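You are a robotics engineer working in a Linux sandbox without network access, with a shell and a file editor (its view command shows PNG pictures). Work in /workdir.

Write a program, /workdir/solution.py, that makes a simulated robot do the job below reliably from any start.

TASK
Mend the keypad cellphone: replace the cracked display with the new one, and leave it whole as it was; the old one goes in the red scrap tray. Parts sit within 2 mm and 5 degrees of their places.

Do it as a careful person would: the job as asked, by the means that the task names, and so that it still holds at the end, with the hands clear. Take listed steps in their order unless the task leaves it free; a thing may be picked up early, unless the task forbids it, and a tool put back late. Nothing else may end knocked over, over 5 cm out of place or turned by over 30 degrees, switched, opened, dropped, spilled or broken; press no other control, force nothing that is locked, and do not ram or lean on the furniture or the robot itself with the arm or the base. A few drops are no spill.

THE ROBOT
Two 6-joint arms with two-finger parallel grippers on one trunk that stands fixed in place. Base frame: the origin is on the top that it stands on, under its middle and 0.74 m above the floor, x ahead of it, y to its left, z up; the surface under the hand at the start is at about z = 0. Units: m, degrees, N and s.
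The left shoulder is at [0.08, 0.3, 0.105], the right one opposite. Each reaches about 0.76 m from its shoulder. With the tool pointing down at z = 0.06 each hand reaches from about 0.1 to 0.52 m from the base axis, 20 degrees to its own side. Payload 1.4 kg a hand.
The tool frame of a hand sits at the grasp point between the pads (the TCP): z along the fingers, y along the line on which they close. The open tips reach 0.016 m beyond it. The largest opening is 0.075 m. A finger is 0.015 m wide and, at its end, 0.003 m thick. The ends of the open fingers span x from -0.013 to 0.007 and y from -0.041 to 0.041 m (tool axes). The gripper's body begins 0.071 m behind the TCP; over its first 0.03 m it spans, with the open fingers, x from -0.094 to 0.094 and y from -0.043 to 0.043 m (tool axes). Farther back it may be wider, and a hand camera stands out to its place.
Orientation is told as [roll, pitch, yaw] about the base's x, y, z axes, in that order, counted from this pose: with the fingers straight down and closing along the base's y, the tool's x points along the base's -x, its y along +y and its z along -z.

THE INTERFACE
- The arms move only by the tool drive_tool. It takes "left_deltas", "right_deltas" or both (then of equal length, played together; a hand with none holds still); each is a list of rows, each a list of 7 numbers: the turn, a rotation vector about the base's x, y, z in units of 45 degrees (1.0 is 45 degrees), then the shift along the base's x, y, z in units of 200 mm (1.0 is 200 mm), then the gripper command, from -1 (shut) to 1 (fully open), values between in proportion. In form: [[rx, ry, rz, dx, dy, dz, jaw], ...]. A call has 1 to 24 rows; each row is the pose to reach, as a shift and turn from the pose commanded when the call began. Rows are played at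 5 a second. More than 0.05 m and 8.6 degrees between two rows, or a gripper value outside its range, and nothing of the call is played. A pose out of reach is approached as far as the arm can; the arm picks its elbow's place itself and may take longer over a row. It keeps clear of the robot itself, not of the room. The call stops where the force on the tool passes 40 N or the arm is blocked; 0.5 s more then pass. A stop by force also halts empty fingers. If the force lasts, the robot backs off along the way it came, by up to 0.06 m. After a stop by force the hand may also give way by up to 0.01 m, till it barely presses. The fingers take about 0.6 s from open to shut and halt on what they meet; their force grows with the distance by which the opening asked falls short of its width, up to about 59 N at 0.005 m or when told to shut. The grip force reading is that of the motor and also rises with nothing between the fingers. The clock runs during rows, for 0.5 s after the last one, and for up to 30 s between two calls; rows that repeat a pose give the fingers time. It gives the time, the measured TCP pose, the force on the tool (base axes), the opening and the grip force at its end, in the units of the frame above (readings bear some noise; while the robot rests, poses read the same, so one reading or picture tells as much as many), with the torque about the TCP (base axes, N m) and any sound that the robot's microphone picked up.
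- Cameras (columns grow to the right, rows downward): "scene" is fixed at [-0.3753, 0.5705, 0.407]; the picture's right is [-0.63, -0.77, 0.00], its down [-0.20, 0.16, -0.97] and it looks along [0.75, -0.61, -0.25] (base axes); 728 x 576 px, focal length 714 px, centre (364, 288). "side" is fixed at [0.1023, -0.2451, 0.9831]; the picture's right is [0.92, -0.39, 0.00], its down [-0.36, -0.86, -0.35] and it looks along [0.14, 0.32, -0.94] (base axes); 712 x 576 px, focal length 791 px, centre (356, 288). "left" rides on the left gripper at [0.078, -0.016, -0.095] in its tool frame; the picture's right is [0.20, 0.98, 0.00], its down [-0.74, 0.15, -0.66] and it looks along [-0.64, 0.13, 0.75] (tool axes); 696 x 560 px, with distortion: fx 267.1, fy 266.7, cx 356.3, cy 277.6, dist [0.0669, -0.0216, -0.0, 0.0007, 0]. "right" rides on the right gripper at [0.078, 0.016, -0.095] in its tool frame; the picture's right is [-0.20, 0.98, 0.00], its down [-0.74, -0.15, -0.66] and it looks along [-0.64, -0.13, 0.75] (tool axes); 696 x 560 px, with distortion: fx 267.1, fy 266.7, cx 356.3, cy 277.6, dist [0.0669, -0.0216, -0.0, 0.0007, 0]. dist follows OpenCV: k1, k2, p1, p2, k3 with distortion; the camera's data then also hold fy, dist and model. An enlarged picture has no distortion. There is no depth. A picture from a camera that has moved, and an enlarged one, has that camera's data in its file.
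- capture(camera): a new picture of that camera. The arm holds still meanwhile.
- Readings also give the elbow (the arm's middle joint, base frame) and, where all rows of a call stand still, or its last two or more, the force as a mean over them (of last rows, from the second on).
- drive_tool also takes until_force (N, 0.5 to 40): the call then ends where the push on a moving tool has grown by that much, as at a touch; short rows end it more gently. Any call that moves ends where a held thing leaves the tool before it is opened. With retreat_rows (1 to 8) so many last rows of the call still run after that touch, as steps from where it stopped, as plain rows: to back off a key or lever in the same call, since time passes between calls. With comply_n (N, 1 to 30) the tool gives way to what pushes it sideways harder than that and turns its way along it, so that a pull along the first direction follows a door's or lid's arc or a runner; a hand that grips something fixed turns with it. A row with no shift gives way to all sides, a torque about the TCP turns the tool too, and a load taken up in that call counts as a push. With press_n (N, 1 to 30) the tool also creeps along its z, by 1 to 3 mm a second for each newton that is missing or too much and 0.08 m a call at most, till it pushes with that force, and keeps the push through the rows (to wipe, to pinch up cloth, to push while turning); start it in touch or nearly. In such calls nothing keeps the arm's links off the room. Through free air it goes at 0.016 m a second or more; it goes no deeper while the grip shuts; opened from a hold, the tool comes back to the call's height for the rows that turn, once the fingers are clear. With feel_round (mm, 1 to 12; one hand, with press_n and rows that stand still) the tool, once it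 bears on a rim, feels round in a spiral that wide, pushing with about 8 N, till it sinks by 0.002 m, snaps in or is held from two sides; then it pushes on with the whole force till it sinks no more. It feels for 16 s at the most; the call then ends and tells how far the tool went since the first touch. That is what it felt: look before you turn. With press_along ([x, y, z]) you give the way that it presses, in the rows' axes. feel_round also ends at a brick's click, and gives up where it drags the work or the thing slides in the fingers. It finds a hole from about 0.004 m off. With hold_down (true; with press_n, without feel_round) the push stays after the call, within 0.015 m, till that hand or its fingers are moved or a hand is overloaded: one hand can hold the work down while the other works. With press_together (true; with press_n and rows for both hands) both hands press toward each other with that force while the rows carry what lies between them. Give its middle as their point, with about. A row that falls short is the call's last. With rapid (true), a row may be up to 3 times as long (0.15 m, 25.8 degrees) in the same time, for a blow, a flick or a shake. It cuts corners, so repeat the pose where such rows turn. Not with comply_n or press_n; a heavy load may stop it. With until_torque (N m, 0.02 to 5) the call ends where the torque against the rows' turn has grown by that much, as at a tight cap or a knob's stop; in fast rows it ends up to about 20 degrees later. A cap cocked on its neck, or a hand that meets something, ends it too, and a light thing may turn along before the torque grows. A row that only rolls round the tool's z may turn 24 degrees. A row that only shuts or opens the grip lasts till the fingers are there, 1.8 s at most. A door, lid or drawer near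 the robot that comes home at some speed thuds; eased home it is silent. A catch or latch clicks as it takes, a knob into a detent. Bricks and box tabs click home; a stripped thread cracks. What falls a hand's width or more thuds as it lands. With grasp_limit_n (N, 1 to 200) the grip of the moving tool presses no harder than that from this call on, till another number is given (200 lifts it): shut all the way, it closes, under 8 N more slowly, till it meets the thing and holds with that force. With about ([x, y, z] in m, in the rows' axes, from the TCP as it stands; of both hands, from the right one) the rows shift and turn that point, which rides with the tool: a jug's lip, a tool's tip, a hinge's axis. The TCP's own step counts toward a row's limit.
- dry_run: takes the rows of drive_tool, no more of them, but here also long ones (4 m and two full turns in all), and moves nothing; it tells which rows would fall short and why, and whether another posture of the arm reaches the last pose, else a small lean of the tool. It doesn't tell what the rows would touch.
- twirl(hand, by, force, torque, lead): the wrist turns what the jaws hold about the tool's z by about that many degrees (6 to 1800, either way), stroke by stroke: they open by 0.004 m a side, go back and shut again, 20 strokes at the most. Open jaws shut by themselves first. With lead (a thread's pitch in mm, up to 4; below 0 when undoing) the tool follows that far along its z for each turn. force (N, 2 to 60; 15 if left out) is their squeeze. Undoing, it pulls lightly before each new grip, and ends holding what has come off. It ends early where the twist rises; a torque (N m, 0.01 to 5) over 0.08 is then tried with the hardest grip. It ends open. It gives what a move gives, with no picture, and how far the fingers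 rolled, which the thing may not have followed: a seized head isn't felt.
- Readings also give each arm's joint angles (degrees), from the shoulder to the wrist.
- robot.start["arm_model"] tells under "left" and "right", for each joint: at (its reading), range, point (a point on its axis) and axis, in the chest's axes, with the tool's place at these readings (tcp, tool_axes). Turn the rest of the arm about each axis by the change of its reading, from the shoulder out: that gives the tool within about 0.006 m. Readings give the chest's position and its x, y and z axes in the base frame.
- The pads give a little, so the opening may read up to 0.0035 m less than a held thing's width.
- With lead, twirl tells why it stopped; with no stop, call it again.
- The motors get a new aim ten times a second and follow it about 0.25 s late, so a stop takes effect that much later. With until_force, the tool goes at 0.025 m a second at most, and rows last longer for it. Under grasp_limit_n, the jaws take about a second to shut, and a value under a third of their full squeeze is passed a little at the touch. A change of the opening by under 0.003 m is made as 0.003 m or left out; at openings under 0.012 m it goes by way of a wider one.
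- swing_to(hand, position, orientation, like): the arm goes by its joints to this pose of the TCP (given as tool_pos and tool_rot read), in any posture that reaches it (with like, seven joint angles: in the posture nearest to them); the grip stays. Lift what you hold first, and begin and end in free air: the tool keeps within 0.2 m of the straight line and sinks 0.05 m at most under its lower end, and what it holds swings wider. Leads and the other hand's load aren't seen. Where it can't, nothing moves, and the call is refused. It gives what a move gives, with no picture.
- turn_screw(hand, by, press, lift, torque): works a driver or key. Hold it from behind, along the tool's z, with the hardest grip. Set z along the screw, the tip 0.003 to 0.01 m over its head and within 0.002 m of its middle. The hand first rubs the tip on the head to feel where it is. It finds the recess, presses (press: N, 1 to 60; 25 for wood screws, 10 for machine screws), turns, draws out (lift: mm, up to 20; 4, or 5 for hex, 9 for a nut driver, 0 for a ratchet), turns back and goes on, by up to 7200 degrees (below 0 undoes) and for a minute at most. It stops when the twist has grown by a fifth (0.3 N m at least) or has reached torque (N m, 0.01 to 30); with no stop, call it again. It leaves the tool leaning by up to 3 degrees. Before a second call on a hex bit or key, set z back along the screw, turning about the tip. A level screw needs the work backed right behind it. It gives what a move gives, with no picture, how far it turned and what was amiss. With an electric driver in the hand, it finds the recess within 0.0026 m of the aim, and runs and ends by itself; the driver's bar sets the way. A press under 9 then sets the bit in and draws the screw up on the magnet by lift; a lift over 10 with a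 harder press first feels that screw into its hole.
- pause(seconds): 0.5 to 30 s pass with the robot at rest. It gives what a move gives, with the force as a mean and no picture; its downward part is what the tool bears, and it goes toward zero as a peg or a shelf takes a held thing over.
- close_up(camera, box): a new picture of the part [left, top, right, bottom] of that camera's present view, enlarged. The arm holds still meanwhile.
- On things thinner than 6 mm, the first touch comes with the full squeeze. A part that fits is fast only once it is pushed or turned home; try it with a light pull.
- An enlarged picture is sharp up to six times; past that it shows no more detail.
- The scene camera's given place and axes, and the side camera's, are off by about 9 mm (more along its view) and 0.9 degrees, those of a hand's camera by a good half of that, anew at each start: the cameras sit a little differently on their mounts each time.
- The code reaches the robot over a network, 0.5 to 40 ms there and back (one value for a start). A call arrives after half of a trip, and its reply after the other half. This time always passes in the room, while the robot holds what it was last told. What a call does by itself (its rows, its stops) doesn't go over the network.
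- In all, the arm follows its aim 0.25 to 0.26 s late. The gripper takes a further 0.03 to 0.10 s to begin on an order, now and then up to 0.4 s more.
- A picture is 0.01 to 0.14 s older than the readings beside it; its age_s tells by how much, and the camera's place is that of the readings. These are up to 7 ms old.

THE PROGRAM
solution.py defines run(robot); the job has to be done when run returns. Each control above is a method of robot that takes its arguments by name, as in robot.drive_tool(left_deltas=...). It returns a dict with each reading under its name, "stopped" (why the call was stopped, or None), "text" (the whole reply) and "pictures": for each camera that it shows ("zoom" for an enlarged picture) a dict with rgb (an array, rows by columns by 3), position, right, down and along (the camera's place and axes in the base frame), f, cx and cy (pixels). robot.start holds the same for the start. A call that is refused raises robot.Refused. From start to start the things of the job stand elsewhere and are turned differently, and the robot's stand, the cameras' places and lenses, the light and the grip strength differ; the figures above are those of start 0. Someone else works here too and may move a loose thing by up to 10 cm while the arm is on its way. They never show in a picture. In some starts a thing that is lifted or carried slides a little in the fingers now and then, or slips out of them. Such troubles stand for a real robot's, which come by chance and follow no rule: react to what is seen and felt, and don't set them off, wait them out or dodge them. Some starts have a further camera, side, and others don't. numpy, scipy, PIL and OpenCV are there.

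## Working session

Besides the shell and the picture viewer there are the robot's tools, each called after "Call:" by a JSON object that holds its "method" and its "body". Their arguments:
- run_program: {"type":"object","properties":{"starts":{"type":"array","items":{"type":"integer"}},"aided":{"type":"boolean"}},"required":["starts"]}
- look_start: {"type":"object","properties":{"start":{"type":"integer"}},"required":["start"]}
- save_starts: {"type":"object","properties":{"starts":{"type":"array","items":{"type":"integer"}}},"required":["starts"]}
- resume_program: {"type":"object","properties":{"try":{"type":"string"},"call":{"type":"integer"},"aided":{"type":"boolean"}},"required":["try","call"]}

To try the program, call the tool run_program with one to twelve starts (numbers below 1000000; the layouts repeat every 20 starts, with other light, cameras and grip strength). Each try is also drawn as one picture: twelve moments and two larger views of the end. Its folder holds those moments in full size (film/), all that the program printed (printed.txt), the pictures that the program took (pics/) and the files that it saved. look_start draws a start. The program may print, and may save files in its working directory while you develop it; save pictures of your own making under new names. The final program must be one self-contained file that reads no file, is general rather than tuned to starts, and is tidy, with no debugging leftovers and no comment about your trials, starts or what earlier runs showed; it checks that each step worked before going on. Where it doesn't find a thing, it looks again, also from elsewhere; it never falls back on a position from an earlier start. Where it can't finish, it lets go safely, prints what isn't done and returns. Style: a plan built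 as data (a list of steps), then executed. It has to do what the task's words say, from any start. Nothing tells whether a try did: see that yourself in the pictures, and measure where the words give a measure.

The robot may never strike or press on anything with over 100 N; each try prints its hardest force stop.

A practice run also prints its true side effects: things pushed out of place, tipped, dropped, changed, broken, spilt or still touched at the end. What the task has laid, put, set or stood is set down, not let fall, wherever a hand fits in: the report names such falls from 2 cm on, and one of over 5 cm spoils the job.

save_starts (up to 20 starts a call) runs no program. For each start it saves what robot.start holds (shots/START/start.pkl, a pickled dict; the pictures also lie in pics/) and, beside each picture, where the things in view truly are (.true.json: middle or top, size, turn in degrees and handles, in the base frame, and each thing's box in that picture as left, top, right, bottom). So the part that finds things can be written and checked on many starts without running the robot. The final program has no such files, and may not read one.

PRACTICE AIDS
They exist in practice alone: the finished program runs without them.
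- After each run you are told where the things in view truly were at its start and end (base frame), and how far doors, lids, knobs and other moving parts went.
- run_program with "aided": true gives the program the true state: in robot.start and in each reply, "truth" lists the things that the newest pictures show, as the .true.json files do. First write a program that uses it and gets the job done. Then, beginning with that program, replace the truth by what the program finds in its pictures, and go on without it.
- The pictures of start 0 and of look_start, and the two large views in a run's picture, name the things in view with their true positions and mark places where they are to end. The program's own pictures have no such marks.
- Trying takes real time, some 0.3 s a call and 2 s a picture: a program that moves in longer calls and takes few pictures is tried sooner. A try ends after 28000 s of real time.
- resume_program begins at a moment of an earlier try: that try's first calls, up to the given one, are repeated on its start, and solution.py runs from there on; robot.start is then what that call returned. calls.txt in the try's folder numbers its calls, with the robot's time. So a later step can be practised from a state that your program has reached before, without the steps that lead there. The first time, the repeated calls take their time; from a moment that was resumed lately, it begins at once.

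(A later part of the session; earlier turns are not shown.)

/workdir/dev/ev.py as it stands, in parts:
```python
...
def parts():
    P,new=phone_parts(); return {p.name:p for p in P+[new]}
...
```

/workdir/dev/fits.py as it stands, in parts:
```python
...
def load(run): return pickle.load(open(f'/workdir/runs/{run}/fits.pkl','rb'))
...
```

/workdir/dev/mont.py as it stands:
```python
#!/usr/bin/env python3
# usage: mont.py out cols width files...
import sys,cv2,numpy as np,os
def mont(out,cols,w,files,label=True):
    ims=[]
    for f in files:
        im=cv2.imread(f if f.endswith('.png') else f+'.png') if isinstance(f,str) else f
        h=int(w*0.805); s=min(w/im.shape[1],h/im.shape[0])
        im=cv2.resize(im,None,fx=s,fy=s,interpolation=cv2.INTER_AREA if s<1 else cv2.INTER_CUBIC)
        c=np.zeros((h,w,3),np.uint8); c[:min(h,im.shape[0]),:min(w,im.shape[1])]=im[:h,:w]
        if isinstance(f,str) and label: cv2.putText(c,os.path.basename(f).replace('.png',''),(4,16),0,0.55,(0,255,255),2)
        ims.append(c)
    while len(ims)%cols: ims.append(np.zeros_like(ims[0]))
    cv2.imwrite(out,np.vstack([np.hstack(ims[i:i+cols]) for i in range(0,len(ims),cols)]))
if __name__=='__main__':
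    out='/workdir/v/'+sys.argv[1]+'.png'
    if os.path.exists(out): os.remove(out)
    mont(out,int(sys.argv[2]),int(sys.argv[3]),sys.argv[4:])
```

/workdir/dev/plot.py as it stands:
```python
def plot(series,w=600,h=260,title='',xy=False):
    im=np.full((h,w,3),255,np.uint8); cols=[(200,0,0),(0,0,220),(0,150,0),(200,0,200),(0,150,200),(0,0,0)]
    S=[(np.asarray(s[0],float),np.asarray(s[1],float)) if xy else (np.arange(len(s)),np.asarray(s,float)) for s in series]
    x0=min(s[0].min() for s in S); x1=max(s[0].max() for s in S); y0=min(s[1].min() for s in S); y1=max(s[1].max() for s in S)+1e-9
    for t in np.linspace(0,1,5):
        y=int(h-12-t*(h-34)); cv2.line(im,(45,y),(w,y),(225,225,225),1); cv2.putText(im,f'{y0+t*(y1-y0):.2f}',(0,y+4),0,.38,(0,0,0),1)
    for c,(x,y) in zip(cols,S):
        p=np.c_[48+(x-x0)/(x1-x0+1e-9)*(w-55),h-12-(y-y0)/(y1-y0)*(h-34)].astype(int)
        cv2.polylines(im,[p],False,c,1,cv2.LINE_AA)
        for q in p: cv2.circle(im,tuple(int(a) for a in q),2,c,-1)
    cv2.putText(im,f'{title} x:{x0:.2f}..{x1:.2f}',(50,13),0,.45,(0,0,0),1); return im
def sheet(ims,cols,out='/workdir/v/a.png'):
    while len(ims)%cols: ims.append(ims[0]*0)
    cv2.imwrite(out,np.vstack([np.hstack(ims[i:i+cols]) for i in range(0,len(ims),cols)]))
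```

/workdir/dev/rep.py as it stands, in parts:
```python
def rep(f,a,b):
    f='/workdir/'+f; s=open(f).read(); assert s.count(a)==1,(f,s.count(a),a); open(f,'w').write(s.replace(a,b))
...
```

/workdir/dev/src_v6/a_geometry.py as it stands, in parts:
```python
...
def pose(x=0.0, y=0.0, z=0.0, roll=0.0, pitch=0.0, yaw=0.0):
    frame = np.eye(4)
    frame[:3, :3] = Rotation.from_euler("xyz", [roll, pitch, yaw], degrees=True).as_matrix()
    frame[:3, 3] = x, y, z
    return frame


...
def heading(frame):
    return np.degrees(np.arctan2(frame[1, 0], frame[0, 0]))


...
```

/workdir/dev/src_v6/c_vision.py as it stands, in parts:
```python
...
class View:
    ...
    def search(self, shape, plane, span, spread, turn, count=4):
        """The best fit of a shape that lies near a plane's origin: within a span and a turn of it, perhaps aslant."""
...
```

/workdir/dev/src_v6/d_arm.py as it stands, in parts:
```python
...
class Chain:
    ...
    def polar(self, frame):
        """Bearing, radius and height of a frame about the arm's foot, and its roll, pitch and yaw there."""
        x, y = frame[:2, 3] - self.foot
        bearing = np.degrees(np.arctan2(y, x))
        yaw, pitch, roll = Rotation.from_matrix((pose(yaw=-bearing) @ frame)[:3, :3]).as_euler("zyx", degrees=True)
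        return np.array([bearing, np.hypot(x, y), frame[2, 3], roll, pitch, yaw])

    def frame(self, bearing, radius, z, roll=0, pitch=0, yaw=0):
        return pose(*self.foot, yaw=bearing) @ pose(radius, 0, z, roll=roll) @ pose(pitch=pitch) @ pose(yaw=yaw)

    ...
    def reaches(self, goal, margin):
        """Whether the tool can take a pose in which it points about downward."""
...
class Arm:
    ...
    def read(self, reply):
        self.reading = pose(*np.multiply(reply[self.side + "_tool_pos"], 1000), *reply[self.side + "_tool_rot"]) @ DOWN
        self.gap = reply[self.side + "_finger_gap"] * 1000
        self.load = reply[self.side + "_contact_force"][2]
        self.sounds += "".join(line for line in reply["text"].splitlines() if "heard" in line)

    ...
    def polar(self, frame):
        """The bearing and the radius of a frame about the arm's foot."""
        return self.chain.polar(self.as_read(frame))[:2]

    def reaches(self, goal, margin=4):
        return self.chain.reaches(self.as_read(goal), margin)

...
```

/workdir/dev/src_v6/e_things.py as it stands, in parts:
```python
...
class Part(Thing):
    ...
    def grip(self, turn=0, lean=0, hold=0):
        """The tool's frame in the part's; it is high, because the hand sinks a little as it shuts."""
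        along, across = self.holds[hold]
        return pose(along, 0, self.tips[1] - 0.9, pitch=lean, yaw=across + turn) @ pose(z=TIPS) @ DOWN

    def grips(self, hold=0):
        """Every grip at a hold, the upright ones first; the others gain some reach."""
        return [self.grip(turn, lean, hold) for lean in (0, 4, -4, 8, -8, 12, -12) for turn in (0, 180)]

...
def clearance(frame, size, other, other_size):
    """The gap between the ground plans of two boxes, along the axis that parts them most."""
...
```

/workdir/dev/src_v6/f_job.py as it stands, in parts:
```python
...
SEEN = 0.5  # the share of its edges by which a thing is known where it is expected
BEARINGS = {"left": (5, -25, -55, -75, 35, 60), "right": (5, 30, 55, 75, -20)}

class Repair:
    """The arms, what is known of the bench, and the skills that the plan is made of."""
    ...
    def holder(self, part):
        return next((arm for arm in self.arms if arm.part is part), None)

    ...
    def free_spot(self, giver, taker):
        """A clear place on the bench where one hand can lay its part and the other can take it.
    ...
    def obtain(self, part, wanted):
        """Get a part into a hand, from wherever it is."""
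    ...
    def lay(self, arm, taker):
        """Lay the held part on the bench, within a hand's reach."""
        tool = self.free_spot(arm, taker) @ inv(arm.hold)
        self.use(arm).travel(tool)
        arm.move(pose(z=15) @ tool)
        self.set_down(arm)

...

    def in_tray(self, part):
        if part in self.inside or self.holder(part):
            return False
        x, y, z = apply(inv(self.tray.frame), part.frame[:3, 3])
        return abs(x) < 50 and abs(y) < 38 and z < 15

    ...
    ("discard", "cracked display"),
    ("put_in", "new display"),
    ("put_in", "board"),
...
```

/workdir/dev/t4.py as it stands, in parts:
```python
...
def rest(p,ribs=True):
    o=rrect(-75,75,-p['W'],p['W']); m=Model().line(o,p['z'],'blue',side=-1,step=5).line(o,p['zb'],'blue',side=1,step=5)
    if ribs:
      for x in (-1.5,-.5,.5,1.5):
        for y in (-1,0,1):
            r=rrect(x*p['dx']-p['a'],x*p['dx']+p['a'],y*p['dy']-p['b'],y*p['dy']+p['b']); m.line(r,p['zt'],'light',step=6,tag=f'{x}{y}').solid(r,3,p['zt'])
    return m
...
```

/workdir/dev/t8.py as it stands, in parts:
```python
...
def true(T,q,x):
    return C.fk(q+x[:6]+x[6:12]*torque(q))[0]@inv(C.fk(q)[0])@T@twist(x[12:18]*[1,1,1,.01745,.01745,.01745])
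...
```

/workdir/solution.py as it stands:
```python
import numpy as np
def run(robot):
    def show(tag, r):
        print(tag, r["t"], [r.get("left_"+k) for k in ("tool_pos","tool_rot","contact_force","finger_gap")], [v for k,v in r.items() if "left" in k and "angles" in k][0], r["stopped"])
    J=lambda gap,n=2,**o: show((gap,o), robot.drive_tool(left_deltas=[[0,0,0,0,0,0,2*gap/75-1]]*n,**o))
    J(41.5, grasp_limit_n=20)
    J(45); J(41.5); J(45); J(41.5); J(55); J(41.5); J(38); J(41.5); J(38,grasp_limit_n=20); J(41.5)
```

```bash
cd /workdir && cp dev/final_v6.py solution.py && cat dev/debug.py && ls runs/032_start11? -d | head -3 && ls runs/032_start110 | grep -v '^q' | head -20 && grep -n -i "jaws" runs/032_start110/printed.txt | head
```

```text
# ---- development only
import pickle, time, sys, traceback, os
np.set_printoptions(precision=2, suppress=True, linewidth=220)
_log = open('log.txt', 'w'); _D = dict(n=0, calls=0, depth=0, R=None, pic=None, truth=None, t=0); _fits = []
def six(T): return np.r_[T[:3, 3], Rotation.from_matrix(T[:3, :3]).as_euler('xyz', degrees=True)]
def f6(v): return '[' + ' '.join(f'{x:.2f}' for x in v) + ']'
def LOG(*a): print(f"{_D['calls']:4d}", *a, file=_log, flush=True)
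def _name(shape):
    R = _D['R']
    for t in ([*R.parts.values(), *R.fixtures] if R else []):
        if t.shape is shape: return t.name
    return f'shape{len(shape.points)}'
class _Robot:
    def __init__(s, robot): s._r = robot; s.start = robot.start; s.Refused = robot.Refused
    def __getattr__(s, k):
        def call(**kw):
            r = getattr(s._r, k)(**kw); _D['calls'] += 1; _D['t'] = r.get('t', _D['t'])
            if r.get('truth'): _D['truth'] = r['truth']
            if k == 'drive_tool':
                side = 'left' if 'left_deltas' in kw else 'right'; rows = kw[side + '_deltas']; last = np.array(rows[-1])
                R = _D['R']; T = pose(*np.multiply(r[side + '_tool_pos'], 1000), *r[side + '_tool_rot']); T = getattr(R, side).corrected(T) if R else T; rel = ''
                if R and R.phone.frame is not None:
                    arm = R.left if side == 'left' else R.right
                    if arm.part is not None and norm(T[:2, 3] - R.phone.frame[:2, 3]) < 40:
                        rel = 'SEAT ' + f6(six(inv(R.phone.frame @ arm.part.seat) @ T @ DOWN @ arm.hold))
                extra = [l for l in r['text'].split('\n') if l and not l.startswith(('left', 'right', 't:', 'chest', 'stops so far'))]
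                LOG(f"   {side[0]} {len(rows)}x{f6(np.r_[last[3:6] * 200, last[:3] * 45])}", {a: b for a, b in kw.items() if 'deltas' not in a} or '', rel or 'T ' + f6(six(T)),
                    'F', r[side + '_contact_force'], f"gap {r[side + '_finger_gap'] * 1000:.1f}", (r['stopped'] or '').replace('the force on the tool changed by as much as until_force', 'touch')[:110], extra or '')
            elif 'pictures' in r and r['pictures']:
                p = list(r['pictures'].values())[0]; _D['pic'] = _D['calls']
                cv2.imwrite(f"q{_D['calls']:04d}.jpg", p['rgb'][:, :, ::-1], [cv2.IMWRITE_JPEG_QUALITY, 97, cv2.IMWRITE_JPEG_SAMPLING_FACTOR, cv2.IMWRITE_JPEG_SAMPLING_FACTOR_444])
                _D['lens'] = {a: b for a, b in p.items() if a != 'rgb'}
            return r
        return call
def _wrap_fit(name):
    plain = getattr(View, name)
    def method(self, shape, guess, *a, **kw):
        _D['depth'] += 1; t0 = time.process_time()
        try: fit = plain(self, shape, guess, *a, **kw)
        finally: _D['depth'] -= 1
        if not _D['depth']:
            LOG(f"  {name} q{_D['pic']} {_name(shape)} {fit.share:.2f}/{fit.count} moved {f6(six(inv(guess) @ fit.frame))} at {f6(six(fit.frame))} {time.process_time() - t0:.1f}s")
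            R = _D['R']
            _fits.append(dict(pic=_D['pic'], lens=_D['lens'], camera=self.camera, blinds=self.blinds.solids, name=_name(shape), shape=vars(shape), guess=guess, frame=fit.frame, share=fit.share, count=fit.count, kind=name, args=a, kw=kw,
                              step=_D.get('step'), inside=[p.name for p in R.inside], tools=[x.tool for x in R.arms], held=[x.part and x.part.name for x in R.arms]))
        return fit
    setattr(View, name, method)
_wrap_fit('track'); _wrap_fit('search')
def _state(R):
    return dict(arms=[{k: (v.name if isinstance(v, Thing) else v) for k, v in vars(a).items() if k not in ('robot', 'chain')} | {'chain': vars(a.chain)} for a in R.arms],
                things={t.name: {k: v for k, v in vars(t).items() if k in ('frame', 'seat')} for t in [*R.parts.values(), *R.fixtures]}, inside=[p.name for p in R.inside])
def _restore(R, S):
    for a, d in zip(R.arms, S['arms']):
        vars(a.chain).update(d.pop('chain')); vars(a).update(d); a.part = R.parts.get(a.part)
    for t in [*R.parts.values(), *R.fixtures]: vars(t).update(S['things'][t.name])
    R.assemble([R.parts[n] for n in S['inside']])
def _wrap_skill(name):
    plain = getattr(Repair, name)
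    def method(self, *a, **kw):
        top = not _D.get('in'); _D['in'] = _D.get('in', 0) + 1; _D['R'] = self
        text = name + ' ' + ' '.join(getattr(x, 'name', getattr(x, 'side', '')) for x in a if not isinstance(x, np.ndarray))
        if top: _D['step'] = text; pickle.dump(_state(self), open(f"state{_D['calls']}.pkl", 'wb'))
        LOG('==' if top else '--', text, f"t={_D['t']}")
        try: return plain(self, *a, **kw)
        except Trouble as e:
            if not getattr(e, 'told', 0): e.told = 1; LOG('!!', repr(e)); print(_D['calls'], _D['step'], '!!', e)
            raise
        finally:
            _D['in'] -= 1
            if top and _D['truth']: LOG('truth', '; '.join(f"{t['name']} {(np.array(t['centre']) * 1000).round(1).tolist()} {t.get('yaw')} {t.get('tilt')}" for t in _D['truth'] if t['name'] not in ('leaflet', 'scrap')))
    setattr(Repair, name, method)
for _n in vars(Repair).copy():
    if not _n.startswith('_') and _n not in ('assemble', 'carry_out', 'view', 'sight', 'clear', 'handy', 'good_grips', 'note', 'use', 'suits', 'spot', 'holder', 'release', 'in_tray', 'misfit', 'close_in', 'lift', 'obtain', 'set_down', 'others', 'leeway'): _wrap_skill(_n)
_misfit = Repair.misfit
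def _m(self, part):
    r = _misfit(self, part); LOG('MISS', part.name, f6(offset(inv(self.phone.frame @ part.seat) @ self.left.tool @ self.left.hold)), 'hold', f6(offset(inv(self.left.hold), part.grip()))); return r
Repair.misfit = _m
_seated = Repair.seated
def _s(self, part):
    r = _seated(self, part); LOG('SEATED', part.name, r, f6(offset(inv(self.phone.frame @ part.seat) @ part.frame))); return r
Repair.seated = _s
_lift = Repair.lift
def _l(self, arm):
    _lift(self, arm); LOG('HOLD', arm.part.name, f6(offset(inv(arm.hold), arm.part.grip())), 'tilt', f6(arm.tilt), 'shift', f6(arm.shift))
Repair.lift = _l
_run = run
def run(robot):
    t0 = time.process_time()
    try:
        RESUME = globals().get('RESUME')
        if RESUME:
            S = pickle.load(open(RESUME[0], 'rb')); _D['calls'] = int(RESUME[0].split('state')[-1][:-4])
            robot.start = {**pickle.load(open('/workdir/shots/0/start.pkl', 'rb')), **{k: v for k, v in robot.start.items() if k != 'pictures'}}
            init = Repair.__init__
            def again(self, r): init(self, r); _restore(self, S)
            Repair.__init__ = again; del PLAN[:RESUME[1]]
        _run(_Robot(robot))
    except Exception as e:
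        LOG(traceback.format_exc()); print('FAILED', _D['calls'], _D.get('step'), repr(e))
    pickle.dump(_fits, open('fits.pkl', 'wb')); print(f"calls {_D['calls']} t {_D['t']} cpu {time.process_time() - t0:.0f}")
runs/032_start110
runs/032_start111
runs/032_start112
calls.txt
film
film.png
fits.pkl
log.txt
pics
printed.txt
solution.py
state0.pkl
state126.pkl
state172.pkl
state176.pkl
state193.pkl
state198.pkl
state239.pkl
state268.pkl
state27.pkl
state299.pkl
state336.pkl
state371.pkl
```

```bash
cd /workdir && grep -n -B6 -A4 "grasp_limit" runs/032_start110/log.txt | sed -n 1,24p | cut -c1-220; ls -d runs/0[23]*_start*/log.txt | cut -d_ -f1 | uniq -c
```

```text
193-  31    l 5x[-0.53 0.24 -13.52 -0.33 0.13 -0.06]  T [303.30 57.90 66.22 0.04 -0.07 -88.49] F [1.0, -2.6, 0.1] gap 55.1  
194-  32   search q32 phone 0.90/495 moved [0.20 -0.20 -0.48 -0.03 0.06 -0.02] at [303.37 57.64 -0.48 -0.03 0.06 -88.66] 0.8s
195-  33    l 10x[0.06 -0.19 -10.50 0.08 0.04 -0.11]  T [303.30 57.40 58.20 0.17 -0.53 -88.29] F [-0.6, 0.7, 1.8] gap 55.1  
196-  34   track q34 phone 0.90/484 moved [0.16 -0.35 -0.66 -0.01 0.07 -0.06] at [303.06 57.40 -0.66 -0.01 0.07 -88.73] 0.1s
197-  35    l 10x[-0.12 -0.04 -8.63 0.55 0.12 -0.37]  T [302.90 57.40 50.06 0.37 0.09 -88.59] F [-1.0, 1.4, 0.4] gap 55.1  
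198-  36   track q36 phone 0.88/465 moved [-0.02 0.34 -0.20 0.09 0.02 -0.03] at [303.41 57.36 -0.20 0.09 0.02 -88.76] 0.1s
199:  37    l 3x[0.00 0.00 -0.00 0.00 0.00 0.00] {'grasp_limit_n': 200} T [303.30 57.30 50.15 0.09 0.07 -88.59] F [-3.8, 3.6, -0.6] gap 46.9  
200-  38    l 7x[-1.06 1.06 16.00 0.00 0.00 0.00]  SEAT [0.52 1.16 11.70 -0.10 -0.30 0.20] F [-0.3, 0.4, -2.6] gap 46.9  ['heard: pop']
201-  39   search q39 back cover 0.98/131 moved [-0.06 -0.03 0.27 -0.19 0.25 0.04] at [304.48 56.90 43.17 -0.29 -0.05 -88.51] 0.2s
202-  39 HOLD back cover [0.02 -0.07 -0.22 0.28 -0.18 0.12] tilt [0.15 1.34 0.00] shift [0.00 0.00 -1.05]
203-  39 -- lay_on left ribbed rest t=56.3
--
227-  57    l 5x[0.35 0.32 -14.12 0.02 -0.21 0.16]  T [301.10 55.80 68.92 -0.21 0.38 -89.00] F [-0.6, -0.1, 1.8] gap 40.9  
228-  58   search q58 phone 0.86/736 moved [0.39 0.55 -0.33 0.25 -0.04 0.03] at [302.57 56.74 -0.33 0.25 -0.04 -89.01] 1.0s
229-  59    l 10x[0.99 -1.31 -13.87 -0.35 -0.40 -0.00]  T [302.30 55.30 54.95 0.45 0.53 -88.60] F [0.0, -0.4, 1.3] gap 40.9  
230-  60   track q60 phone 0.86/667 moved [0.06 0.03 0.10 -0.17 -0.06 0.12] at [302.30 56.73 0.10 -0.17 -0.06 -88.89] 0.1s
231-  61    l 10x[0.11 -0.79 -5.36 -0.54 0.54 -0.23]  T [303.00 55.40 49.45 0.02 -0.21 -88.29] F [-1.3, -0.4, 1.3] gap 40.9  
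232-  62   track q62 phone 0.87/651 moved [-0.52 0.75 -0.37 -0.03 -0.05 0.11] at [303.20 57.32 -0.37 -0.03 -0.05 -88.77] 0.1s
233:  63    l 3x[0.00 0.00 -0.00 0.00 0.00 0.00] {'grasp_limit_n': 200} T [302.50 55.00 49.62 0.15 -0.05 -88.39] F [-2.6, 2.2, 2.7] gap 32.7  
234-  64    l 7x[-1.05 1.07 16.00 0.00 0.00 0.00]  SEAT [1.44 0.07 11.70 -0.00 -0.10 -0.20] F [0.0, 0.1, -2.4] gap 32.7  
235-  65   search q65 battery 1.00/85 moved [-0.16 -0.90 0.59 0.00 0.55 -0.13] at [302.47 53.58 43.49 0.00 0.45 -89.10] 0.1s
236-  65 HOLD battery [-0.16 0.13 -0.27 0.14 -0.60 0.51] tilt [0.16 1.28 0.00] shift [0.00 0.00 -1.18]
237-  65 -- lay left left t=93.6
--
     12 runs/020
      1 runs/021
      1 runs/022
      6 runs/023
     12 runs/024
     12 runs/025
     12 runs/026
     12 runs/027
      1 runs/028
      1 runs/029
     12 runs/030
     12 runs/031
     12 runs/032
      1 runs/033
      1 runs/035
```

```bash
cd /workdir && cat > dev/shut.py <<'E'
import glob,re,numpy as np,sys
np.set_printoptions(precision=2,suppress=True,linewidth=200)
rows=[]
for f in sorted(glob.glob('/workdir/runs/0[234]*_start*/log.txt')):
    if int(f.split('/')[-2][:3])<int(sys.argv[1]): continue
    L=open(f).read().split('\n'); what=''
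    def TF(l):
        m=re.search(r' T \[(.*?)\] F \[(.*?)\] gap (\S+)',l)
        return m and (np.array(m[1].split(),float),np.array(m[2].split(','),float),float(m[3]))
    for i,l in enumerate(L):
        if '-- grasp' in l: what=l.split('grasp')[1].split('t=')[0].strip(); n=0
        if ' 10x' in l: n=n+1 if what else 0
        if 'grasp_limit' in l:
            j=max(k for k in range(i) if re.match(r'\s*\d+    [lr] ',L[k])); a,b=TF(L[j]),TF(l)
            if not(a and b) or 'board' in what: continue
            dz=0
            for k in range(j+1,i):
                m=re.search(r'q\d+ phone .* at \[(.*?)\]',L[k])
                if m: dz=float(m[1].split()[2])
            side=L[j].split()[1]; foot=np.array([80,300 if side=='l' else -300]); r=a[0][:2]-foot; R=np.linalg.norm(r); r/=R
            d=b[0]-a[0]; d[2]+=dz
            hold=next((re.search(r'\[(.*?)\]',x)[1] for x in L[i:i+5] if 'HOLD' in x),None)
            rows.append((f.split('/')[-2],l.split()[0],what,R,n,a[1][:2]@r,a[1][2],d[:2]@r,d[2],b[2],hold))
X=np.array([r[3:9] for r in rows]); print(len(X))
for lo,hi in ((0,250),(250,320),(320,380),(380,430),(430,600)):
    s=(X[:,0]>=lo)&(X[:,0]<hi); print(lo,hi,s.sum(),'n',X[s,1].mean().round(1),'Fr',X[s,2].mean().round(1),X[s,2].std().round(1),'dr',np.percentile(X[s,4],[1,10,50,90,99]),'dz',np.percentile(X[s,5],[1,10,50,90,99]))
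A=np.c_[np.ones(len(X)),X[:,2],X[:,3]]
for k,name in ((4,'dr'),(5,'dz')):
    c=np.linalg.lstsq(A,X[:,k],rcond=None)[0]; print(name,c,X[:,k].std(),(X[:,k]-A@c).std())
for r in sorted(rows,key=lambda r:-r[8])[:16]: print(*[round(x,1) if isinstance(x,float) else x for x in r])
E
python3 dev/shut.py 20
```

```text
937
0 250 249 n 2.8 Fr -0.1 0.7 dr [-0.83 -0.28  0.01  0.28  0.84] dz [-0.96 -0.5  -0.2   0.    0.1 ]
250 320 310 n 2.9 Fr -0.1 0.9 dr [-0.95 -0.4   0.06  0.51  1.13] dz [-1.2  -0.89 -0.29 -0.    0.1 ]
320 380 246 n 3.0 Fr -0.2 1.2 dr [-0.94 -0.52 -0.01  0.57  1.5 ] dz [-1.71 -1.1  -0.3  -0.    0.11]
380 430 109 n 3.7 Fr 2.3 2.4 dr [-0.88 -0.45  0.14  0.84  1.2 ] dz [-1.38 -0.84 -0.21  0.1   0.59]
430 600 23 n 4.5 Fr 4.4 3.5 dr [-0.7  -0.51  0.41  2.81  3.21] dz [-1.5  -1.42  0.1   2.26  3.76]
dr [ 0.09  0.08 -0.03] 0.4505554913378475 0.43321434327010644
dz [-0.24  0.07 -0.06] 0.4144743269731153 0.39839782439891885
033_start111 202 left new display new display 488.5 3 8.2 1.3 3.2 3.8 0.0 None
032_start111 202 left new display new display 489.2 3 8.7 1.0 2.6 3.6 0.0 None
032_start111 226 left new display new display 489.7 6 6.3 0.5 3.2 2.6 34.2 -3.44 0.61 -2.07 -2.93 -11.98 0.34
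031_start98 167 left cracked display phone 418.7 2 6.7 1.1 1.1 1.0 34.2 -0.98 -0.02 0.02 0.03 -0.25 0.38
026_start70 196 left new display new display 456.0 4 4.7 0.2 2.9 0.9 34.3 -1.99 -0.20 -3.46 0.73 -3.86 0.02
032_start110 218 left new display new display 457.6 6 7.5 0.9 0.6 0.7 34.0 1.61 0.07 1.05 -0.45 -0.68 0.06
032_start111 38 left back cover phone 397.3 2 2.8 -0.6 -0.0 0.6 46.8 -0.84 -0.03 0.47 0.17 -0.16 0.42
033_start111 218 left new display new display 489.1 2 9.4 1.2 0.7 0.6 34.2 -4.56 0.16 -0.43 -0.81 -12.11 0.58
035_start5002 85 left battery phone 396.8 5 4.4 0.9 1.1 0.4 32.6 -2.05 0.12 -1.18 -0.26 -8.27 -0.28
024_start45 246 left new display new display 431.3 5 3.9 0.6 0.4 0.4 34.2 0.92 0.21 -0.00 -0.56 -0.45 -0.03
020_start22 223 left new display new display 439.7 8 3.5 0.6 0.7 0.3 34.0 -3.24 -0.10 -0.10 0.34 -12.02 -0.08
024_start51 225 left new display new display 489.0 2 9.1 0.2 0.5 0.3 34.2 -2.90 -0.45 -0.49 1.88 -12.45 0.17
035_start5002 218 left new display new display 438.5 3 6.5 0.1 0.5 0.3 34.2 -3.72 -0.02 0.01 0.20 -11.98 0.03
032_start111 145 left cracked display phone 410.3 3 6.2 3.7 0.4 0.3 34.2 -0.20 -0.08 0.57 0.10 -0.30 0.11
026_start66 149 left cracked display phone 319.3 2 0.7 2.0 1.1 0.2 34.0 0.18 0.04 0.11 -0.24 -0.32 0.23
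024_start43 335 left battery battery 210.1 3 0.2 2.0 -0.3 0.2 32.8 0.32 0.08 -0.01 -0.05 0.36 0.10
```

```bash
cd /workdir && cat dev/places.py | cut -c1-230; cat dev/new.py | head -20 | cut -c1-200
```

```text
exec(open('/workdir/dev/new.py').read())
class Rb: pass
rng=np.random.default_rng(int(sys.argv[1])); amp=float(sys.argv[2])
for k in range(20):
    S=pickle.load(open(f'shots/{k}/start.pkl','rb')); rb=Rb(); rb.start=S; R=Repair(rb); tr={}
    for f in glob.glob(f'shots/{k}/pics/*.true.json'):
        J=json.load(open(f)); J=J if isinstance(J,list) else J.get('things',J)
        for t in J:
            if 'centre' in t: tr[t['name']]=t
    e=rng.uniform(-amp,amp,2)
    def fr(n,z=0): t=tr[n]; return pose(*(np.array(t['centre'][:2])*1000+e),z,yaw=t['yaw'])
    ph=fr('red back cover'); R.phone.frame=ph
    R.ribs.frame=pose(-5,225)@ph; R.tray.frame=pose(60,-230)@ph; R.stand.frame=fr('spare part rest'); R.new.frame=fr('spare part rest',12)
    out=f'{k:2d} {ph[:2,3].round()}'; L,Rr=R.arms; t0=time.time()
    def hold(arm,p): arm.part=p; arm.hold=inv(p.grip)
    def lay(arm,taker,p):
        global out
        hold(arm,p)
        try: p.frame=R.free_spot(arm,taker); out+=f' | {p.name[:4]} {p.frame[:2,3].round()}@{heading(p.frame):.0f} r{arm.chain.polar(p.frame)[1]:.0f}/{taker.chain.polar(p.frame)[1]:.0f}'
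        except Trouble as x: out+=f' | {p.name} NONE!!!'
        arm.part=None
    for n,rank in (('back cover',0),('battery',2),('chassis',None),('board',1)):
        p=R.parts[n]; R.inside.remove(p); ok=False
        if rank is not None:
            row=sorted(RIB_ROWS,key=lambda y:-L.chain.polar(R.ribs.frame@pose(y=y))[1])[rank]
            for yaw in (0,180):
                pl=R.ribs.frame@pose(0,row,12-p.hollow,yaw=yaw)
                if R.handy(L,pl@p.grip): p.frame=pl; ok=True; out+=f' {n[:3]}:{yaw}'; break
        if not ok: lay(L,L,p)
    p=R.parts['cracked display']; R.inside.remove(p)
    places=[pose(x,y,4,yaw=yaw) for x,y in ((0,0),*slab(50,20)) for yaw in (0,180)]
    if any(R.handy(L,R.tray.frame@pl@p.grip) for pl in places): out+=' direct'
    else:
        lay(L,Rr,p); out+=' tray%d'%sum(R.handy(Rr,R.tray.frame@pl@p.grip) for pl in places)
    p.frame=R.tray.frame
    if not L.chain.reaches(pose(z=16)@R.new.frame@R.new.grip,margin=5): lay(Rr,L,R.new)
    print(out,f'{time.time()-t0:.0f}s',flush=True)
import sys,pickle,glob,json,time; sys.path.insert(0,'/workdir/dev')
for f in sorted(glob.glob('/workdir/src/[a-y]_*.py')): exec(open(f).read())
from mont import mont
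exec(open('/workdir/dev/plot.py').read())
np.set_printoptions(precision=2,suppress=True,linewidth=220)
def six(T): return np.r_[T[:3,3],Rotation.from_matrix(T[:3,:3]).as_euler('xyz',degrees=True)]
def gam(im,g=0.6): return (255*(im/255.)**g).astype(np.uint8)
def rgbof(v): return np.clip(v.image-12,0,255).astype(np.uint8)
def draw(v,items,up=2,g=0.7,crop=True):
    im=cv2.resize(gam(rgbof(v),g)[:,:,::-1],None,fx=up,fy=up,interpolation=cv2.INTER_CUBIC); allp=[]
    for it in items:
        m,T=it[:2]; u=it[2] if len(it)>2 else v; i=u.visible(m,T)
        if len(i)==0: continue
        uv=u.project(apply(T,m.points[i])); tg,n,w=edges1(u,m,T,i,2); allp+=list(uv)
        for p,ww,t in zip(uv,w,tg): cv2.circle(im,tuple(np.round(((p+.5)*up-.5)*16).astype(int)),20,(0,255,0) if ww>0 and norm(t-p)<.9 else (255,0,255),-1,cv2.LINE_AA,4)
    if crop and allp:
        a=np.maximum((np.min(allp,0)-12)*up,0).astype(int); b=((np.max(allp,0)+12)*up).astype(int); im=im[a[1]:b[1],a[0]:b[0]]
    return im
def rectify(v,T,z,xr,yr,ppm=6,grid=10):
    X,Y=np.meshgrid(np.arange(xr[0],xr[1],1/ppm),np.arange(yr[1],yr[0],-1/ppm)); im=gam(v.sample(rgbof(v),v.project(apply(T,np.stack([X,Y,X*0+z],-1)))),.6)[:,:,::-1].copy(); o=im.copy()
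```

```bash
cd /workdir && cat > dev/places2.py <<'E'
exec(open('/workdir/dev/new.py').read())
rng=np.random.default_rng(int(sys.argv[1])); amp=float(sys.argv[2])
class Rb: Refused=Exception
S=pickle.load(open('shots/0/start.pkl','rb')); rb=Rb(); rb.start=S
cases=[]
for k in range(20):
    tr={}
    for f in glob.glob(f'shots/{k}/pics/*.true.json'):
        J=json.load(open(f)); J=J if isinstance(J,list) else J.get('things',J)
        tr.update({t['name']:t for t in J if 'centre' in t})
    cases.append((k,np.array(tr['red back cover']['centre'][:2])*1000,np.array(tr['spare part rest']['centre'][:2])*1000,tr['spare part rest']['yaw']))
if amp:
    cases=[]
    while len(cases)<amp:
        ph=np.array([rng.choice([255,305,355]),rng.choice([10,60,110])])+rng.uniform(-8,8,2); st=ph+(rng.uniform(-200,-60),rng.uniform(-230,-60))
        if norm(st-(80,300))>425 and st[0]>110: cases.append((-1,ph,st,rng.uniform(-130,-50)))
for k,ph,st,yaw in cases:
    R=Repair(rb); L,Rr=R.arms
    R.phone.frame=pose(*ph,yaw=-90); R.ribs.frame=pose(-5,225)@R.phone.frame; R.tray.frame=pose(60,-230)@R.phone.frame
    R.stand.frame=pose(*st,yaw=yaw); R.new.frame=pose(*st,12,yaw=yaw)
    if min(clearance(R.stand.frame,R.stand.size,t.frame,t.size) for t in (R.phone,R.tray))<0: continue
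    for n in ('back cover','battery','board'): R.parts[n].frame=R.ribs.frame
    p=R.parts['chassis']; L.part=p; L.hold=inv(p.grip()); p.frame=R.free_spot(L,L); L.part=None
    R.parts['cracked display'].frame=R.tray.frame; R.inside=[]
    out=f'{k:2d} {ph.round()} {st.round()} rL {L.polar(R.new.frame)[1]:.0f} rR {Rr.polar(R.new.frame)[1]:.0f}'
    if L.polar(R.new.frame)[1]>420:
        g=[g for g in R.new.grips() if Rr.reaches(pose(z=16)@R.new.frame@g,margin=5)]
        out+=f' ways {len(g)}'
        if g:
            Rr.part=R.new; Rr.hold=inv(g[0])
            try: s=R.free_spot(Rr,L); out+=f' spot {s[:2,3].round()}@{heading(s):.0f} rL {L.polar(s)[1]:.0f}'
            except Trouble as e: out+=' NONE'
        print(out,flush=True)
E
export OMP_NUM_THREADS=1 OPENBLAS_NUM_THREADS=1; python3 dev/places2.py 0 0; echo; python3 dev/places2.py 1 70
```

```text
 2 [355.  10.] [ 167. -149.] rL 462 rR 185 ways 7 spot [260.   0.]@-90 rL 361
 5 [355.  10.] [ 183. -111.] rL 429 rR 225 ways 7 spot [260.   0.]@-90 rL 361
 7 [355.  60.] [ 203. -103.] rL 428 rR 243 ways 13 spot [250.   0.]@-45 rL 355
10 [305.  60.] [ 184. -141.] rL 458 rR 202 ways 7 spot [210.   0.]@-90 rL 335
11 [355.  10.] [ 285. -150.] rL 503 rR 270 ways 14 spot [250.   0.]@-45 rL 355

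-1 [312.  54.] [ 245. -123.] rL 461 rR 256 ways 7 spot [210.   0.]@-90 rL 335
-1 [357.  14.] [ 274. -169.] rL 515 rR 251 ways 7 spot [260.   0.]@-90 rL 361
-1 [303.   7.] [ 200. -193.] rL 512 rR 176 ways 8 spot [200.   0.]@-90 rL 331
-1 [260.  57.] [ 136. -139.] rL 446 rR 178 ways 13 spot [170. -10.]@-180 rL 329
-1 [298.  60.] [ 128. -148.] rL 453 rR 167 ways 7 spot [200.   0.]@-90 rL 331
-1 [347.  60.] [ 283. -122.] rL 477 rR 286 ways 14 spot [260.   0.]@0 rL 361
-1 [300.  13.] [ 180. -190.] rL 505 rR 163 ways 14 spot [210.   0.]@-180 rL 335
-1 [355.   4.] [ 256. -179.] rL 517 rR 230 ways 7 spot [260.   0.]@-90 rL 361
-1 [250.   5.] [ 125. -148.] rL 453 rR 165 ways 12 spot [160.  60.]@-180 rL 260
-1 [349.   8.] [ 162. -120.] rL 433 rR 207 ways 7 spot [250.   0.]@-90 rL 355
-1 [302.   4.] [ 205. -116.] rL 440 rR 235 ways 7 spot [200.   0.]@-90 rL 331
-1 [304.  13.] [ 126. -151.] rL 456 rR 162 ways 7 spot [200.   0.]@-90 rL 331
-1 [249.  54.] [ 114. -161.] rL 464 rR 150 ways 7 spot [200. -90.]@-90 rL 414
-1 [300.   6.] [ 177. -129.] rL 444 rR 207 ways 7 spot [200.   0.]@-90 rL 331
-1 [303.  11.] [ 190. -177.] rL 494 rR 179 ways 7 spot [200.   0.]@-90 rL 331
-1 [349.  18.] [ 150. -150.] rL 459 rR 175 ways 7 spot [250.   0.]@-90 rL 355
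-1 [256.  55.] [ 165. -127.] rL 440 rR 202 ways 13 spot [170. -10.]@-180 rL 329
-1 [305.  53.] [ 222. -169.] rL 496 rR 208 ways 14 spot [220.   0.]@0 rL 340
-1 [257.  58.] [ 152. -137.] rL 447 rR 187 ways 7 spot [160.  60.]@-90 rL 260
-1 [305.   8.] [ 191. -179.] rL 497 rR 178 ways 7 spot [210.   0.]@-90 rL 335
-1 [310.   9.] [ 148. -172.] rL 480 rR 156 ways 14 spot [220.   0.]@0 rL 340
-1 [357. 106.] [257. -87.] rL 434 rR 290 ways 7 spot [260.  10.]@-90 rL 352
-1 [353.  58.] [ 290. -143.] rL 499 rR 278 ways 13 spot [250.   0.]@-45 rL 355
-1 [255.   6.] [ 110. -133.] rL 436 rR 174 ways 7 spot [160.  60.]@-90 rL 260
-1 [254.  67.] [ 174. -126.] rL 441 rR 208 ways 7 spot [150.  90.]@-90 rL 228
-1 [250.   7.] [ 124. -161.] rL 466 rR 153 ways 11 spot [160.  60.]@-180 rL 260
-1 [360.  13.] [ 219. -213.] rL 537 rR 181 ways 7 spot [260.   0.]@-90 rL 361
-1 [305.  60.] [ 227. -147.] rL 477 rR 226 ways 7 spot [210.   0.]@-90 rL 335
-1 [352. 112.] [254. -96.] rL 441 rR 282 ways 7 spot [250.   0.]@-90 rL 355
-1 [360.  60.] [ 191. -154.] rL 473 rR 196 ways 14 spot [250.   0.]@-45 rL 355
-1 [300.  55.] [ 110. -163.] rL 465 rR 146 ways 7 spot [200.   0.]@-90 rL 331
-1 [353.   8.] [ 186. -216.] rL 531 rR 151 ways 14 spot [250.   0.]@-45 rL 355
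-1 [255.  16.] [ 116. -214.] rL 517 rR 103 ways 7 spot [160. -60.]@-90 rL 374
-1 [260.  55.] [ 130. -158.] rL 463 rR 158 ways 7 spot [190. -70.]@-135 rL 392
-1 [309.   4.] [ 176. -165.] rL 479 rR 178 ways 8 spot [210.   0.]@-90 rL 335
-1 [309.   8.] [ 150. -156.] rL 465 rR 170 ways 7 spot [210.   0.]@-90 rL 335
-1 [353. 113.] [ 259. -103.] rL 450 rR 280 ways 7 spot [250.   0.]@-90 rL 355
-1 [302.   4.] [ 165. -208.] rL 518 rR 140 ways 11 spot [200.   0.]@-45 rL 331
-1 [299.  18.] [ 227. -187.] rL 515 rR 202 ways 14 spot [210.   0.]@-180 rL 335
-1 [361.  16.] [ 165. -212.] rL 522 rR 137 ways 8 spot [260.   0.]@-90 rL 361
-1 [362.   8.] [ 192. -149.] rL 468 rR 200 ways 11 spot [260.   0.]@-45 rL 361
-1 [357.   6.] [ 184. -161.] rL 478 rR 186 ways 7 spot [260.   0.]@-90 rL 361
-1 [299.  52.] [ 189. -138.] rL 457 rR 207 ways 14 spot [210.   0.]@-180 rL 335
-1 [351.  15.] [ 237. -128.] rL 463 rR 247 ways 7 spot [250.   0.]@-90 rL 355
-1 [357.   8.] [ 271. -199.] rL 542 rR 233 ways 12 spot [250.   0.]@-45 rL 355
-1 [259.  53.] [ 192. -142.] rL 461 rR 206 ways 7 spot [160. -60.]@-90 rL 374
-1 [298.  62.] [ 133. -132.] rL 438 rR 183 ways 12 spot [210.   0.]@-180 rL 335
-1 [299.  11.] [ 230. -216.] rL 543 rR 190 ways 14 spot [210.   0.]@-180 rL 335
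-1 [261.   3.] [ 181. -173.] rL 488 rR 175 ways 7 spot [160. -60.]@-90 rL 374
-1 [306.  15.] [ 198. -111.] rL 434 rR 233 ways 7 spot [210.   0.]@-90 rL 335
-1 [348.   3.] [ 180. -132.] rL 449 rR 206 ways 7 spot [250.   0.]@-90 rL 355
-1 [309.  63.] [ 223. -120.] rL 450 rR 243 ways 7 spot [210.   0.]@-90 rL 335
-1 [363.   7.] [ 200. -166.] rL 486 rR 194 ways 8 spot [260.   0.]@-90 rL 361
-1 [301.  16.] [ 232. -187.] rL 517 rR 205 ways 9 spot [200.   0.]@-90 rL 331
-1 [299.   9.] [ 172. -157.] rL 471 rR 181 ways 7 spot [200.   0.]@-90 rL 331
-1 [362.  12.] [ 230. -142.] rL 473 rR 232 ways 7 spot [260.   0.]@-90 rL 361
-1 [308.  17.] [ 219. -210.] rL 534 rR 183 ways 7 spot [210.   0.]@-90 rL 335
-1 [362.  12.] [ 189. -159.] rL 477 rR 191 ways 9 spot [260.   0.]@-90 rL 361
-1 [312.  15.] [ 140. -213.] rL 519 rR 118 ways 12 spot [210.   0.]@-45 rL 335
-1 [301.   5.] [ 167. -167.] rL 479 rR 171 ways 14 spot [200.   0.]@-45 rL 331
-1 [306.  52.] [ 238. -152.] rL 486 rR 232 ways 10 spot [210.   0.]@-90 rL 335
-1 [349.   2.] [ 271. -171.] rL 516 rR 247 ways 11 spot [260.   0.]@0 rL 361
-1 [347.  56.] [ 201. -169.] rL 490 rR 192 ways 7 spot [250.   0.]@-90 rL 355
-1 [302.   9.] [ 144. -166.] rL 474 rR 158 ways 7 spot [200.   0.]@-90 rL 331
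-1 [359.  64.] [ 161. -138.] rL 450 rR 191 ways 7 spot [260.   0.]@-90 rL 361
-1 [348.  17.] [ 253. -149.] rL 489 rR 245 ways 14 spot [260.   0.]@0 rL 361
-1 [300.  10.] [ 192. -121.] rL 441 rR 223 ways 10 spot [200.   0.]@-90 rL 331
-1 [358.  56.] [ 223. -174.] rL 501 rR 206 ways 14 spot [250.   0.]@-45 rL 355
-1 [360.  63.] [ 232. -140.] rL 472 rR 235 ways 13 spot [250.   0.]@-45 rL 355
```

```bash
cd /workdir && python3 - <<'E'
exec(open('dev/rep.py').read())
rep('src/f_job.py','''BEARINGS = {''','''STRETCHED = 420  # beyond this radius a hand shifts as its fingers shut
BEARINGS = {''')
rep('src/f_job.py','''    def in_tray(self, part):''','''    def bring_near(self, part):
        """Have the right hand pass a part on, if the left is so far away that it might push it off its rest."""
        if self.holder(part) or self.left.polar(part.frame)[1] > STRETCHED:
            self.obtain(part, self.right)
            self.lay(self.right, self.left)

    def in_tray(self, part):''')
rep('src/f_job.py','''    ("put_in", "new display"),''','''    ("bring_near", "new display"),
    ("put_in", "new display"),''')
E
dev/mk.sh; cat dev/digest.py | cut -c1-200
```

```text
1353 solution.py
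#!/usr/bin/env python3
import sys,re,glob,numpy as np
names={'new display':'new display','board':'long green board','chassis':'grey chassis','battery':'white battery','back cover':'red back cover'}
for d in sorted(sum((glob.glob(f'/workdir/runs/{a}_start*') for a in sys.argv[1:]),[]),key=lambda s:(s.split('_start')[0],int(s.split('start')[1]))):
    L=open(d+'/log.txt').read().split('\n'); g=[]; gi=[]; cur=None; seat=[]; tr=[]; step=''; minsh={}; first={}; last={}; tilt={}; F=0
    for l in L:
        w=l.split()
        if len(w)<2: continue
        if w[1]=='==': step=' '.join(w[2:-1])
        if w[1]=='--':
            if w[2]=='grasp': g.append(0); cur=g
            elif w[2]=='guide_in': gi.append([0,0]); cur=gi
            else: cur=None
        if w[1]=='HOLD': cur=None; m=re.search(r'tilt \[(\S+) (\S+)',l); tilt=m and np.hypot(float(m[1]),float(m[2]))
        if w[1] in 'lr' and w[2].startswith('10x') and cur is g and 'grasp_limit' not in l: g[-1]+=1
        if w[1] in 'lr' and w[2].startswith('10x') and cur is gi: gi[-1][0]+=1
        if w[1]=='MISS' and cur is gi: gi[-1][1]+=1
        if w[1]=='SEATED': v=np.array(re.search(r'\[(.*)\]',l)[1].split(),float); seat.append(f"{np.hypot(*v[:2]):.1f}/{v[2]:.1f}"+('' if 'True' in l else '!'))
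        if w[1]=='!!': tr.append(f"{w[0]}:{l.split('(',1)[1][5:-2]}")
        if w[1] in('track','search') and step not in('survey','recover','calibrate'):
            m=re.search(r'q\d+ (.*) ([\d.]+)/(\d+) moved',l); k=m[1].split()[0][:4]; minsh[k]=min(minsh.get(k,1),float(m[2]))
        if w[1]=='truth':
            for n,t in names.items():
                m=re.search(t+r' \[(.*?)\] (\S+) (\S+?)(;|$)',l)
                if m and step=='put_in '+n: last[n]=(np.array(m[1].split(','),float),float(m[2]),m[3])
            m=re.search(r'red back cover \[(.*?)\]',l)
            if m and 'ph' not in first: first['ph']=np.array(m[1].split(','),float)*[1,1,0]
    bad=[]
    for n,want in (('new display',(0,-18,25)),('board',(0,0,28.5)),('chassis',(0,0,30.7)),('battery',(0,-2.5,34)),('back cover',(0,0,35))):
        if n in last and 'ph' in first:
            e=last[n][0]-first['ph']-want
            if abs(e).max()>1.1 or abs(last[n][1]+90)>1.1 or last[n][2] not in('0','0.0'): bad.append(f"{n}{e.round(1).tolist()}{last[n][1:]}")
        elif 'ph' in first: bad.append(n+' unseen')
    print(d.split('/')[-1][4:].replace('start',''),f"tilt {tilt:.0f}" if tilt else '','grasp',*g,'| guide',*[f"{a}+{b-a}" for a,b in gi],'| seat',*seat,'| low',*[f"{k}{v*100:.0f}" for k,v in minsh.ite
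```

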